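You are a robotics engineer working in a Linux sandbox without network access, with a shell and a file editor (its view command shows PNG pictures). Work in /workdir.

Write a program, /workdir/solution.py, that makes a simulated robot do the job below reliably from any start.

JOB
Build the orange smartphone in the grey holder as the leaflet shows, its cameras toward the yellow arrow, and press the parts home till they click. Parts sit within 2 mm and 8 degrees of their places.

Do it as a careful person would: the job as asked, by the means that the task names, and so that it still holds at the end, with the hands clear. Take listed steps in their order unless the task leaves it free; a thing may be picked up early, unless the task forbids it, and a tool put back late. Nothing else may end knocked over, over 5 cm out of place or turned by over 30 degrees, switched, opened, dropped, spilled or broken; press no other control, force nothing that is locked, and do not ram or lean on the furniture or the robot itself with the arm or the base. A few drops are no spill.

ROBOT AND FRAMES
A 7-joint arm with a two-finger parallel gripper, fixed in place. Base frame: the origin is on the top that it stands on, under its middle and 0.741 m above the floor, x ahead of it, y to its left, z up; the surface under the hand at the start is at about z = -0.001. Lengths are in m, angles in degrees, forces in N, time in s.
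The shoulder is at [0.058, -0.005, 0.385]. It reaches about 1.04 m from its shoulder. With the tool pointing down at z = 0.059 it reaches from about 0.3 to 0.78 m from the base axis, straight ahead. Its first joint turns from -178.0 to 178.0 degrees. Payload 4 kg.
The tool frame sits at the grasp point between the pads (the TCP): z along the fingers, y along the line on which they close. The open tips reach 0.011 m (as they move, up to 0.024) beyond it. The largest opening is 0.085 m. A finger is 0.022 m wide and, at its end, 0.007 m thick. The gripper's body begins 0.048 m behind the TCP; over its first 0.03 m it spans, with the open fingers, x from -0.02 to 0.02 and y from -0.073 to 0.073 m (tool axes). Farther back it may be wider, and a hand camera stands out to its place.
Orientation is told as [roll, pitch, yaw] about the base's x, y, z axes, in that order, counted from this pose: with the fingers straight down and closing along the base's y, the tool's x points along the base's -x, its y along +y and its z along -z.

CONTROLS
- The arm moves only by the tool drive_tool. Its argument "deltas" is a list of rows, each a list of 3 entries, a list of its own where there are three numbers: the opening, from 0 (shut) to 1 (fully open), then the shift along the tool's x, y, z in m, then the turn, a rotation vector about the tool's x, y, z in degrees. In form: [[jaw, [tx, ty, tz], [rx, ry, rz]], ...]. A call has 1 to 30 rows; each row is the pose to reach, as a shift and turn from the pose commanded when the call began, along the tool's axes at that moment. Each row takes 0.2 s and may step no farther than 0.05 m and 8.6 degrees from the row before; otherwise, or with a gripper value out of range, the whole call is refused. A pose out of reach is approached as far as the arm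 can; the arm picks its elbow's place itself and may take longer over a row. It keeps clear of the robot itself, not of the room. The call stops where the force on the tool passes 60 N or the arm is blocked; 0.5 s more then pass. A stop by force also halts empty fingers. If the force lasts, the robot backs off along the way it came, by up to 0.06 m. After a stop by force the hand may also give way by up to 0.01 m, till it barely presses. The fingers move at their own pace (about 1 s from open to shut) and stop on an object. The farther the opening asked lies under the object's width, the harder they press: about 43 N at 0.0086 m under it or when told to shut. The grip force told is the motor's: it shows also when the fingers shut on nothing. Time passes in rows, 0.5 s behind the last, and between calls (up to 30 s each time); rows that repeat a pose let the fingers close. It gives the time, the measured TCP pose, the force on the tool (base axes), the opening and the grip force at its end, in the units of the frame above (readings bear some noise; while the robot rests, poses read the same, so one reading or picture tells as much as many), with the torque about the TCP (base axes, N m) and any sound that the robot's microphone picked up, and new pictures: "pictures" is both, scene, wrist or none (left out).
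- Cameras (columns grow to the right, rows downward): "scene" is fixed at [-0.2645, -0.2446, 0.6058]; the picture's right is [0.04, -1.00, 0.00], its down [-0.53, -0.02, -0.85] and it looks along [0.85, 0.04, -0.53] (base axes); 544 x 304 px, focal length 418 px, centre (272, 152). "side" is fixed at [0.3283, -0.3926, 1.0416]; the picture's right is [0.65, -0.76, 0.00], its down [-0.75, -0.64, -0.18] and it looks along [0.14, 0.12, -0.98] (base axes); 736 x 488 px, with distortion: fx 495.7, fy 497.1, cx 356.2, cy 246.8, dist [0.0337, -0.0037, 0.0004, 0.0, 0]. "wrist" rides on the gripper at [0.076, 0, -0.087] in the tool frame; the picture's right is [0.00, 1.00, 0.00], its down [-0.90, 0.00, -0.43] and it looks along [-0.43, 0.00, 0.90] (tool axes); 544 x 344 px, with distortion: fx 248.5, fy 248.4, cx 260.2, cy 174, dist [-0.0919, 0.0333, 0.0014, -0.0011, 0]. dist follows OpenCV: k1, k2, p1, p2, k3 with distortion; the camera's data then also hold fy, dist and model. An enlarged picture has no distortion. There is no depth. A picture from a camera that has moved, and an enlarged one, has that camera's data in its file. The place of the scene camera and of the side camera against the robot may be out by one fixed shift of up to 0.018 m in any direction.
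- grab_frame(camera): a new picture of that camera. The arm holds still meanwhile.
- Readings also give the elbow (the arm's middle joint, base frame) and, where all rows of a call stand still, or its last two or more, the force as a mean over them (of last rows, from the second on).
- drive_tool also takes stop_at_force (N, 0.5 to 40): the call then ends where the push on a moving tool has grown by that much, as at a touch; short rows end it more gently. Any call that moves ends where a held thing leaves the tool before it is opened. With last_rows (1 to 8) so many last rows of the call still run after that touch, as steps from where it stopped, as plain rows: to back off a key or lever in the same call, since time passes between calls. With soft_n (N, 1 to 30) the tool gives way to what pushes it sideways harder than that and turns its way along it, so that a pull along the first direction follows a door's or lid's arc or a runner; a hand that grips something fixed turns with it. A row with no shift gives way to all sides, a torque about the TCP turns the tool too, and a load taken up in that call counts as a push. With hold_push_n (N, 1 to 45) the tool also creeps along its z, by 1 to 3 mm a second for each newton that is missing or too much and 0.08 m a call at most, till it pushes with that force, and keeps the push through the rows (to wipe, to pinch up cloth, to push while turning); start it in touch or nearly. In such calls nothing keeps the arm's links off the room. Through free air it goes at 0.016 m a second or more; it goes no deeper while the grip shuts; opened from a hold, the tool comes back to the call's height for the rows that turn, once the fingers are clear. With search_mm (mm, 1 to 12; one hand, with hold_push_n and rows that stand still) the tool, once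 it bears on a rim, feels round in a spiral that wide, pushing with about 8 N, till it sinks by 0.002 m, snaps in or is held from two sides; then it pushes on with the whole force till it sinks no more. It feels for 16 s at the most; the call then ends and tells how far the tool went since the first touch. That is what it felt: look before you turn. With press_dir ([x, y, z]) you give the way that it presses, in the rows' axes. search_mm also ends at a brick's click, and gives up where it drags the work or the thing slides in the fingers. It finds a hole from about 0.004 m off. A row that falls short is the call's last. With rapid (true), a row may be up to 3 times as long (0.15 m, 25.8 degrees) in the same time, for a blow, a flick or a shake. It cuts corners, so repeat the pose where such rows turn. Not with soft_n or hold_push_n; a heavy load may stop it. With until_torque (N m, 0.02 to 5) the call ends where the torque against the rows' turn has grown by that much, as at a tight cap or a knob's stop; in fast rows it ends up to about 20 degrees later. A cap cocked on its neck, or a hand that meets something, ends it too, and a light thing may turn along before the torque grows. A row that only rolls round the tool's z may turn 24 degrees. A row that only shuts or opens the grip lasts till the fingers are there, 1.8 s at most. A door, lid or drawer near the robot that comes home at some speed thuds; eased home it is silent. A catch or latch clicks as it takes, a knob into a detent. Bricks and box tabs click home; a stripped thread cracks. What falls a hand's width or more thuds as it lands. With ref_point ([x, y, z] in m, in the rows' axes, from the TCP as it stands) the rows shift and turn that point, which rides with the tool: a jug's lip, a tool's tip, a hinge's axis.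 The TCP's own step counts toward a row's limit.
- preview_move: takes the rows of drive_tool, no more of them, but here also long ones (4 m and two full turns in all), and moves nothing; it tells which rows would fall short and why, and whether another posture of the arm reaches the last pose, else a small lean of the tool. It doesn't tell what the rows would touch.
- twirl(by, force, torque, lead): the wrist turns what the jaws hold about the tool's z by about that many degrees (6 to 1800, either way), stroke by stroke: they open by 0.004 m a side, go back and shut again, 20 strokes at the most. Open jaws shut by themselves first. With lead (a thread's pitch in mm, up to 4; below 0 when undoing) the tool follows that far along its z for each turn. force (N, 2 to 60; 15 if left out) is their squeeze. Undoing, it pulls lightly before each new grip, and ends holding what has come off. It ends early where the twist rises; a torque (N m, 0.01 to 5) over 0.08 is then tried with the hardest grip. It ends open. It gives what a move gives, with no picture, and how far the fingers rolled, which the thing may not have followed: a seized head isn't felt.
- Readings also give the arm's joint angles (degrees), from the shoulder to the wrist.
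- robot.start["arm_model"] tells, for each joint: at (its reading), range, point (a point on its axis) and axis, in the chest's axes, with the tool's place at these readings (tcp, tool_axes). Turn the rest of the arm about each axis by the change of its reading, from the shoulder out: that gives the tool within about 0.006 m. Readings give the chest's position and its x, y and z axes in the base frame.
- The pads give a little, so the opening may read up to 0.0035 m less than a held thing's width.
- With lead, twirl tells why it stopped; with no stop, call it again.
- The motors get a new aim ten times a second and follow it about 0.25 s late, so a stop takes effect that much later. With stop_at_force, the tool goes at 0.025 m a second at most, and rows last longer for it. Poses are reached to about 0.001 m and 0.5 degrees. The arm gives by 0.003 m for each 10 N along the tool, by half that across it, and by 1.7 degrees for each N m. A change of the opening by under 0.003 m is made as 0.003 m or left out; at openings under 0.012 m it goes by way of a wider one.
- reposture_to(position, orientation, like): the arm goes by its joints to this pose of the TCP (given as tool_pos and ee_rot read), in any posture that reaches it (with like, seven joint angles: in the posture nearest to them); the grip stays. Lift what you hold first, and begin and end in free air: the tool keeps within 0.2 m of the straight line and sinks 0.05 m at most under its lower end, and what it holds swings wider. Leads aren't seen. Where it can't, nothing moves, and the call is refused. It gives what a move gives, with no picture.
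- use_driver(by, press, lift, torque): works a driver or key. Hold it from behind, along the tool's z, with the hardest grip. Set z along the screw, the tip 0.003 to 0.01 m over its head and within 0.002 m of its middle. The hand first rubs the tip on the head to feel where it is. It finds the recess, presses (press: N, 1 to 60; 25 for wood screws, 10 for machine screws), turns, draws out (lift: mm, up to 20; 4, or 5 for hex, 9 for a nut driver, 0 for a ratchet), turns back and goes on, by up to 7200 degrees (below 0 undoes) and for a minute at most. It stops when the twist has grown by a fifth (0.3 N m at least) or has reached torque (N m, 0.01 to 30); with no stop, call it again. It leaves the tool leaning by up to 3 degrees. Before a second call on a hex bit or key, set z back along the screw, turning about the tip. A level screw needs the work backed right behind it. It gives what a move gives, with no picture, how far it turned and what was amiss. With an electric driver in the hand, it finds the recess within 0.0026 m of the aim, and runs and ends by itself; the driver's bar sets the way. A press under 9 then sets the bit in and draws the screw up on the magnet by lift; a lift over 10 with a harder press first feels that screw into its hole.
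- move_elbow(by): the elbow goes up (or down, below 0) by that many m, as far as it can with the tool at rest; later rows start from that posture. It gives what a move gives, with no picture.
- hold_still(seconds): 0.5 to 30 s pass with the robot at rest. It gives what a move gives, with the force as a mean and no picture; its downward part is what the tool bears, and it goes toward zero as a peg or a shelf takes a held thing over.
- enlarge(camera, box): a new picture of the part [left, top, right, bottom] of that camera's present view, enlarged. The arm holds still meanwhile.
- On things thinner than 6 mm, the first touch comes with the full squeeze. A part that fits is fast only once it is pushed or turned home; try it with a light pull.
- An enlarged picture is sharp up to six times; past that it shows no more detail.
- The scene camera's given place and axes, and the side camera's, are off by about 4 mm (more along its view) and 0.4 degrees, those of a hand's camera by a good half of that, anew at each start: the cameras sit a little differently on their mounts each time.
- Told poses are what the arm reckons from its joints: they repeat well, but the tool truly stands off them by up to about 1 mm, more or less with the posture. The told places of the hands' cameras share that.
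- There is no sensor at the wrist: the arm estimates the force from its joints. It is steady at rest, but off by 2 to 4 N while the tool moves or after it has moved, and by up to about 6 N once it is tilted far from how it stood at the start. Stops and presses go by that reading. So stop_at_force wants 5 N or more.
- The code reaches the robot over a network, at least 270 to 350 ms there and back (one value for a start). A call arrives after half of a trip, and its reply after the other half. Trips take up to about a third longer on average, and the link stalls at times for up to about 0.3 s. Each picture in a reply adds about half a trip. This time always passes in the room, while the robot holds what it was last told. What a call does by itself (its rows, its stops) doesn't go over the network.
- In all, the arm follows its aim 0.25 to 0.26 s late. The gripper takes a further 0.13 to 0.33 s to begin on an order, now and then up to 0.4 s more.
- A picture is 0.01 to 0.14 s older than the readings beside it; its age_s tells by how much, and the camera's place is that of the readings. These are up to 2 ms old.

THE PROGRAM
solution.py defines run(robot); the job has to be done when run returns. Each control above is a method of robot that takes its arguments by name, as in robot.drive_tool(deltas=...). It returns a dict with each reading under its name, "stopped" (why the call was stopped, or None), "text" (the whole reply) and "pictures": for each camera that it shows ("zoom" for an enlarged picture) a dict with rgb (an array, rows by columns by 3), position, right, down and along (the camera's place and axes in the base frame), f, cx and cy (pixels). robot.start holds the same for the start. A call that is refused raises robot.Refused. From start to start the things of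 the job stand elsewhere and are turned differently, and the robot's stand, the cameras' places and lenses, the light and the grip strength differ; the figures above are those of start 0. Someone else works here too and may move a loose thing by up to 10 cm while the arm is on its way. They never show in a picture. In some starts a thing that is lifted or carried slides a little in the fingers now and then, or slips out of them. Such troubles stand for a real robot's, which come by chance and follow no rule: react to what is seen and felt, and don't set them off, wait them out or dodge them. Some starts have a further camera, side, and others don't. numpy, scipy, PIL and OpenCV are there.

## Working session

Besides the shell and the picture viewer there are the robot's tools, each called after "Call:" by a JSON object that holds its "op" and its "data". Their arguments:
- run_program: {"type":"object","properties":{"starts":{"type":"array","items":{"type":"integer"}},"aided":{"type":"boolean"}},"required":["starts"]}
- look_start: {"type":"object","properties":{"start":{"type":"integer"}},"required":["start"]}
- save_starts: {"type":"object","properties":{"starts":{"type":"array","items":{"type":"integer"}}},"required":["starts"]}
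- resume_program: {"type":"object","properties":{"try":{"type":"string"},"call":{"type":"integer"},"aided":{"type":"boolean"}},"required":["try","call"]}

Start 0 reads:
time: 0.0
tool_pos: [0.5396, 0.0666, 0.3165]
ee_rot: [0.0, -0.1, 0.0]
contact_force: [0.0, 0.0, 0.0]
ft_torque: [0.0, 0.0, 0.0]
opening: 0.0853
gripper_force: 0.0
joint angles: [-24.8, 40.3, -58.2, 85.1, 34.9, 73.9, 143.1]
elbow: [0.3, -0.12, 0.7088]
chest position: [0.0, -0.0001, 0.3848]
chest axes: [[1.0, 0.0003, 0.0], [-0.0003, 1.0, 0.0], [0.0, 0.0, 1.0]]
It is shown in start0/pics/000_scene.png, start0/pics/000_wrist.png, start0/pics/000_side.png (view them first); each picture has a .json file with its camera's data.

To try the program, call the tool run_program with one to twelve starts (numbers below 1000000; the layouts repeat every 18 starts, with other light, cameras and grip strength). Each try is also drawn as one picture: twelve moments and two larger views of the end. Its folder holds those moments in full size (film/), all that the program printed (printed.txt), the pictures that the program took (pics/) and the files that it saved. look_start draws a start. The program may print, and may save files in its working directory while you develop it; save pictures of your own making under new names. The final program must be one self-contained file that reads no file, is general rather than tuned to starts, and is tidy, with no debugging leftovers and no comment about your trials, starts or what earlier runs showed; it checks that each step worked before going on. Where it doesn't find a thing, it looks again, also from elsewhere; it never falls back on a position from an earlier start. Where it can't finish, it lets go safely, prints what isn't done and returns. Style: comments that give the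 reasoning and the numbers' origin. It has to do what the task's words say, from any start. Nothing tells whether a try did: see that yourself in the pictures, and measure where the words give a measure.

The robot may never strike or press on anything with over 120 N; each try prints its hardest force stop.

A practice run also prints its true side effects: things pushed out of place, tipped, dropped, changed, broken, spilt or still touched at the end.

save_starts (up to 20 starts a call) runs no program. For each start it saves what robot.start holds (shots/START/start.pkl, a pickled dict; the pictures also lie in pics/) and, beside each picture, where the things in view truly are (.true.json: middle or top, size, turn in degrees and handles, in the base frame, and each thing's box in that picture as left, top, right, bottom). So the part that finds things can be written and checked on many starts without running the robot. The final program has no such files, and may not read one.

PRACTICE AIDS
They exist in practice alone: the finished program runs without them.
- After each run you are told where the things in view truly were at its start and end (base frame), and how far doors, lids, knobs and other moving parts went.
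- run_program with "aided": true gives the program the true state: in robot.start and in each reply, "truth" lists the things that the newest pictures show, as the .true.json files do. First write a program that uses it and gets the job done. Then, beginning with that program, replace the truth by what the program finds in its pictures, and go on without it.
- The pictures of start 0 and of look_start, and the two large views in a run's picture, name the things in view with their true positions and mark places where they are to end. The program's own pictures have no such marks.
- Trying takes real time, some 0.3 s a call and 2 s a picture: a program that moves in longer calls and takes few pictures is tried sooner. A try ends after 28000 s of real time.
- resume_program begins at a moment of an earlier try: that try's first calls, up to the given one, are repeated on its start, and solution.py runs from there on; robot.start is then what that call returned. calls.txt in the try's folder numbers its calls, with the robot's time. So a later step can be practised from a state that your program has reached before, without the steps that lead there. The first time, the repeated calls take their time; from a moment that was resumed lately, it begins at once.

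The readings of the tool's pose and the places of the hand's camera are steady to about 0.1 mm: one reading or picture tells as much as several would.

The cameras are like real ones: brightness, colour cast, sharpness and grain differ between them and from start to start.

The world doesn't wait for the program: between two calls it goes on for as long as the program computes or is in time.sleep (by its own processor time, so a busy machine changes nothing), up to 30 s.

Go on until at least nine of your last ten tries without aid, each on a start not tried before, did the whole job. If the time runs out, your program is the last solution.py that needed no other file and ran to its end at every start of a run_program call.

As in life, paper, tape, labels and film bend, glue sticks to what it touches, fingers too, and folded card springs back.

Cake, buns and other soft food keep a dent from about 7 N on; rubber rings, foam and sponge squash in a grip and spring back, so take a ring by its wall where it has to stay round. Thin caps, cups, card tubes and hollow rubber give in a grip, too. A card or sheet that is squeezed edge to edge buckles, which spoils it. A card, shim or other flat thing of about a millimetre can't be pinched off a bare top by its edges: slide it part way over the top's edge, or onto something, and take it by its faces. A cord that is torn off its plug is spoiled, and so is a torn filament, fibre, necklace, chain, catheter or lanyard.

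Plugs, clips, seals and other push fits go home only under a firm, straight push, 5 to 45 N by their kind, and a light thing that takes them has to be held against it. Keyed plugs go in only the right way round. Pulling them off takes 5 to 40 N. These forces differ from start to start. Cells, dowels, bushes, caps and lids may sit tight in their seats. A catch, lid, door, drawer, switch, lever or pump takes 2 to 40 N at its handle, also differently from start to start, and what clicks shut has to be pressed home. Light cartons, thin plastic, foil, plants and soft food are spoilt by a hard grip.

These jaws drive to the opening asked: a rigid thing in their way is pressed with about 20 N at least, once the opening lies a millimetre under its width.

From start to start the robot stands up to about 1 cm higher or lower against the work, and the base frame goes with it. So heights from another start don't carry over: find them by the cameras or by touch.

```bash
cd /workdir; ls -laR . | head -50; cat start0/pics/*.json; nproc; python3 -c "import cv2,scipy,numpy;print(cv2.__version__,scipy.__version__,numpy.__version__)"
```

```text
.:
total 16
drwxr-xr-x  4 agent agent 4096 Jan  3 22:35 .
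drwxr-xr-x 22 root  root  4096 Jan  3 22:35 ..
drwxr-xr-x  2 agent agent 4096 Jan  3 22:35 pics
drwxr-xr-x  3 agent agent 4096 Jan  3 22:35 start0

./pics:
total 8
drwxr-xr-x 2 agent agent 4096 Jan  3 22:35 .
drwxr-xr-x 4 agent agent 4096 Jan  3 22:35 ..

./start0:
total 12
drwxr-xr-x 3 agent agent 4096 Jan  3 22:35 .
drwxr-xr-x 4 agent agent 4096 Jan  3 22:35 ..
drwxr-xr-x 2 agent agent 4096 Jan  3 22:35 pics

./start0/pics:
total 1172
drwxr-xr-x 2 agent agent   4096 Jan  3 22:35 .
drwxr-xr-x 3 agent agent   4096 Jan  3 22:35 ..
-rw-r--r-- 1 agent agent    199 Jan  1  1970 000_scene.json
-rw-r--r-- 1 agent agent 308261 Jan  1  1970 000_scene.png
-rw-r--r-- 1 agent agent    272 Jan  1  1970 000_side.json
-rw-r--r-- 1 agent agent 547515 Jan  1  1970 000_side.png
-rw-r--r-- 1 agent agent    271 Jan  1  1970 000_wrist.json
-rw-r--r-- 1 agent agent 317961 Jan  1  1970 000_wrist.png
{"position": [-0.2645, -0.2446, 0.6058], "right": [0.042, -0.9991, 0.0], "down": [-0.5254, -0.0221, -0.8506], "along": [0.8498, 0.0357, -0.5259], "f": 417.6, "cx": 272.0, "cy": 152.0, "age_s": 0.028}{"position": [0.3283, -0.3926, 1.0416], "right": [0.6492, -0.7606, 0.0], "down": [-0.7482, -0.6386, -0.18], "along": [0.1369, 0.1168, -0.9837], "f": 495.7, "cx": 356.2, "cy": 246.8, "fy": 497.1, "dist": [0.0337, -0.0037, 0.0004, 0.0, 0], "model": "radial", "age_s": 0.029}{"position": [0.4649, 0.066, 0.4045], "right": [0.0008, 1.0, 0.0004], "down": [0.9015, -0.0008, 0.4327], "along": [0.4327, -0.0, -0.9015], "f": 248.5, "cx": 260.2, "cy": 174.0, "fy": 248.4, "dist": [-0.0919, 0.0333, 0.0014, -0.0011, 0], "model": "radial", "age_s": 0.021}2
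4.12.0 1.16.1 2.3.5
```

View /workdir/start0/pics/000_scene.png

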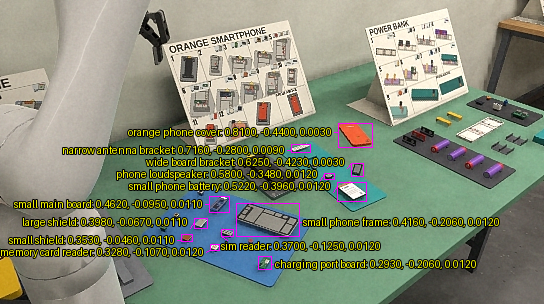

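View /workdir/start0/pics/000_wrist.png

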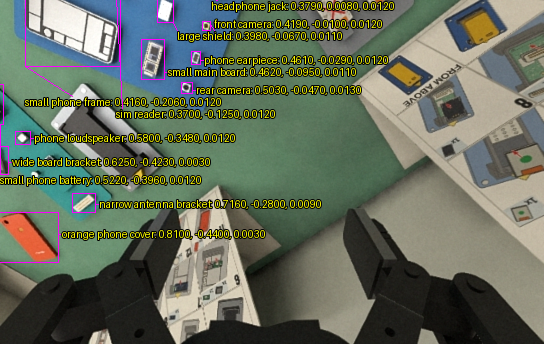

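View /workdir/start0/pics/000_side.png

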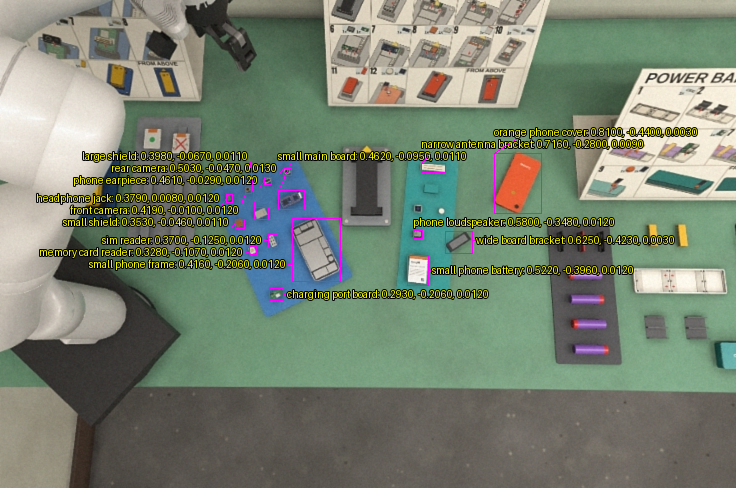

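Call:
{"op": "save_starts", "data": {"starts": [0,1,2,3,4,5,6,7,8,9,10,11,12,13,14,15,16,17]}}

```text
shots/0: start.pkl, pics/000_scene.true.json, pics/000_wrist.true.json, pics/000_side.true.json
shots/1: start.pkl, pics/000_scene.true.json, pics/000_wrist.true.json, pics/000_side.true.json
shots/2: start.pkl, pics/000_scene.true.json, pics/000_wrist.true.json, pics/000_side.true.json
shots/3: start.pkl, pics/000_scene.true.json, pics/000_wrist.true.json, pics/000_side.true.json
shots/4: start.pkl, pics/000_scene.true.json, pics/000_wrist.true.json, pics/000_side.true.json
shots/5: start.pkl, pics/000_scene.true.json, pics/000_wrist.true.json, pics/000_side.true.json
shots/6: start.pkl, pics/000_scene.true.json, pics/000_wrist.true.json, pics/000_side.true.json
shots/7: start.pkl, pics/000_scene.true.json, pics/000_wrist.true.json, pics/000_side.true.json
shots/8: start.pkl, pics/000_scene.true.json, pics/000_wrist.true.json, pics/000_side.true.json
shots/9: start.pkl, pics/000_scene.true.json, pics/000_wrist.true.json, pics/000_side.true.json
shots/10: start.pkl, pics/000_scene.true.json, pics/000_wrist.true.json, pics/000_side.true.json
shots/11: start.pkl, pics/000_scene.true.json, pics/000_wrist.true.json, pics/000_side.true.json
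shots/12: start.pkl, pics/000_scene.true.json, pics/000_wrist.true.json, pics/000_side.true.json
shots/13: start.pkl, pics/000_scene.true.json, pics/000_wrist.true.json, pics/000_side.true.json
shots/14: start.pkl, pics/000_scene.true.json, pics/000_wrist.true.json, pics/000_side.true.json
shots/15: start.pkl, pics/000_scene.true.json, pics/000_wrist.true.json, pics/000_side.true.json
shots/16: start.pkl, pics/000_scene.true.json, pics/000_wrist.true.json, pics/000_side.true.json
shots/17: start.pkl, pics/000_scene.true.json, pics/000_wrist.true.json, pics/000_side.true.json
```

```bash
cd /workdir; ls -R shots/0; cat shots/0/pics/*side.true.json; python3 -c "
import pickle
d=pickle.load(open('shots/0/start.pkl','rb'))
for k,v in d.items():
    if k!='pictures': print(k,v)
"
```

```text
shots/0:
pics
start.pkl

shots/0/pics:
000_scene.json
000_scene.png
000_scene.true.json
000_side.json
000_side.png
000_side.true.json
000_wrist.json
000_wrist.png
000_wrist.true.json
{"time_s": 0.0, "things": [{"name": "small phone frame", "centre": [0.416, -0.206, 0.012], "size": [0.059, 0.126, 0.004], "yaw": -24.0, "tilt": 0, "foot_top_z": [0.01, 0.014], "box": [292, 218, 340, 281]}, {"name": "phone earpiece", "centre": [0.461, -0.029, 0.012], "size": [0.015, 0.009, 0.003], "yaw": -24.0, "tilt": 0, "foot_top_z": [0.01, 0.013], "box": [264, 177, 271, 184]}, {"name": "headphone jack", "centre": [0.379, 0.008, 0.012], "size": [0.007, 0.014, 0.004], "yaw": -24.0, "tilt": 0, "foot_top_z": [0.01, 0.014], "box": [226, 194, 232, 202]}, {"name": "sim reader", "centre": [0.37, -0.125, 0.012], "size": [0.011, 0.024, 0.003], "yaw": -24.0, "tilt": 0, "foot_top_z": [0.01, 0.013], "box": [268, 234, 277, 247]}, {"name": "memory card reader", "centre": [0.328, -0.107, 0.012], "size": [0.011, 0.014, 0.003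], "yaw": -24.0, "tilt": 0, "foot_top_z": [0.01, 0.013], "box": [249, 246, 256, 254]}, {"name": "phone loudspeaker", "centre": [0.58, -0.348, 0.012], "size": [0.019, 0.015, 0.004], "yaw": -55.0, "tilt": 0, "foot_top_z": [0.01, 0.014], "box": [413, 230, 422, 238]}, {"name": "rear camera", "centre": [0.503, -0.047, 0.013], "size": [0.012, 0.012, 0.005], "yaw": -24.0, "tilt": 0, "foot_top_z": [0.01, 0.015], "box": [283, 168, 291, 175]}, {"name": "front camera", "centre": [0.419, -0.01, 0.012], "size": [0.009, 0.009, 0.004], "yaw": -24.0, "tilt": 0, "foot_top_z": [0.01, 0.014], "box": [245, 187, 251, 193]}, {"name": "small main board", "centre": [0.462, -0.095, 0.011], "size": [0.05, 0.022, 0.003], "yaw": -24.0, "tilt": 0, "foot_top_z": [0.01, 0.013], "box": [278, 190, 304, 209]}, {"name": "large shield", "centre": [0.398, -0.067, 0.011], "size": [0.024, 0.016, 0.003], "yaw": -24.0, "tilt": 0, "foot_top_z": [0.01, 0.013], "box": [254, 207, 268, 219]}, {"name": "small shield", "centre": [0.353, -0.046, 0.011], "size": [0.014, 0.016, 0.003], "yaw": -24.0, "tilt": 0, "foot_top_z": [0.01, 0.013], "box": [235, 219, 244, 228]}, {"name": "charging port board", "centre": [0.293, -0.206, 0.012], "size": [0.028, 0.015, 0.004], "yaw": -24.0, "tilt": 0, "foot_top_z": [0.01, 0.014], "box": [269, 288, 283, 300]}, {"name": "small phone battery", "centre": [0.522, -0.396, 0.012], "size": [0.04, 0.057, 0.005], "yaw": -55.0, "tilt": 0, "foot_top_z": [0.01, 0.015], "box": [407, 255, 428, 285]}, {"name": "wide board bracket", "centre": [0.625, -0.423, 0.003], "size": [0.053, 0.021, 0.005], "yaw": -17.0, "tilt": 4, "foot_top_z": [-0.001, 0.008], "box": [445, 231, 472, 253]}, {"name": "narrow antenna bracket", "centre": [0.716, -0.28, 0.009], "size": [0.053, 0.014, 0.004], "yaw": -55.0, "tilt": 0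, "foot_top_z": [0.007, 0.011], "box": [421, 163, 445, 172]}, {"name": "orange phone cover", "centre": [0.81, -0.44, 0.003], "size": [0.059, 0.126, 0.008], "yaw": 105.0, "tilt": 0, "foot_top_z": [-0.001, 0.007], "box": [494, 153, 541, 213]}]}stopped None
text time: 0.0
tool_pos: [0.5396, 0.0666, 0.3165]
ee_rot: [0.0, -0.1, 0.0]
contact_force: [0.0, 0.0, 0.0]
ft_torque: [0.0, 0.0, 0.0]
opening: 0.0853
gripper_force: 0.0
joint angles: [-24.8, 40.3, -58.2, 85.1, 34.9, 73.9, 143.1]
elbow: [0.3, -0.12, 0.7088]
chest position: [0.0, -0.0001, 0.3848]
chest axes: [[1.0, 0.0003, 0.0], [-0.0003, 1.0, 0.0], [0.0, 0.0, 1.0]]
time 0.0
tool_pos [0.5396, 0.0666, 0.3165]
ee_rot [0.0, -0.1, 0.0]
contact_force [0.0, 0.0, 0.0]
ft_torque [0.0, 0.0, 0.0]
opening 0.0853
gripper_force 0.0
joint angles [-24.8, 40.3, -58.2, 85.1, 34.9, 73.9, 143.1]
elbow [0.3, -0.12, 0.7088]
chest position [0.0, -0.0001, 0.3848]
chest axes [[1.0, 0.0003, 0.0], [-0.0003, 1.0, 0.0], [0.0, 0.0, 1.0]]
arm_model {'at': [-24.84, 40.31, -58.2, 85.15, 34.95, 73.89, 143.1], 'range': [[-175.0, 175.0], [-126.0, 126.0], [-175.0, 175.0], [2.0, 145.0], [-175.0, 175.0], [-117.0, 117.0], [-175.0, 175.0]], 'point': [[0.06, 0.0, -0.1283], [0.0577, -0.0049, 0.0], [0.1786, -0.0678, 0.1605], [0.2997, -0.1202, 0.3244], [0.4576, 0.0049, 0.2705], [0.539, 0.0662, 0.2414], [0.5393, 0.0664, 0.0739]], 'axis': [[0.0, 0.0, 1.0], [0.4201, 0.9075, 0.0], [-0.5871, 0.2718, -0.7626], [-0.3667, 0.7505, 0.5498], [-0.7688, -0.5773, 0.2752], [-0.6007, 0.7995, -0.0011], [-0.0025, -0.0005, 1.0]], 'slides': [False, False, False, False, False, False, False], 'tcp': [0.5397, 0.0665, -0.0681], 'tool_axes': [[-1.0, -0.0003, -0.0025], [-0.0003, 1.0, 0.0005], [0.0025, 0.0005, -1.0]]}
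```

```bash
cd /workdir; python3 -c "
import cv2,numpy as np
for cam,n in (('side',3),('scene',3),('wrist',3)):
  for part in range(2):
    ims=[cv2.imread(f'shots/{i}/pics/000_{cam}.png') for i in range(part*9,part*9+9)]
    print([i.shape for i in ims])
    h,w=ims[0].shape[:2]
    ims=[cv2.resize(i,(w,h)) for i in ims]
    cv2.imwrite(f'/tmp/m_{cam}{part}.png',np.vstack([np.hstack(ims[r*3:r*3+3]) for r in range(3)]))
"
```

```text
[(488, 736, 3), (488, 736, 3), (488, 736, 3), (488, 736, 3), (488, 736, 3), (488, 736, 3), (488, 736, 3), (488, 736, 3), (488, 736, 3)]
[(488, 736, 3), (488, 736, 3), (488, 736, 3), (488, 736, 3), (488, 736, 3), (488, 736, 3), (488, 736, 3), (488, 736, 3), (488, 736, 3)]
[(304, 544, 3), (304, 544, 3), (304, 544, 3), (304, 544, 3), (304, 544, 3), (304, 544, 3), (304, 544, 3), (304, 544, 3), (304, 544, 3)]
[(304, 544, 3), (304, 544, 3), (304, 544, 3), (304, 544, 3), (304, 544, 3), (304, 544, 3), (304, 544, 3), (304, 544, 3), (304, 544, 3)]
[(344, 544, 3), (344, 544, 3), (344, 544, 3), (344, 544, 3), (344, 544, 3), (344, 544, 3), (344, 544, 3), (344, 544, 3), (344, 544, 3)]
[(344, 544, 3), (344, 544, 3), (344, 544, 3), (344, 544, 3), (344, 544, 3), (344, 544, 3), (344, 544, 3), (344, 544, 3), (344, 544, 3)]
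```

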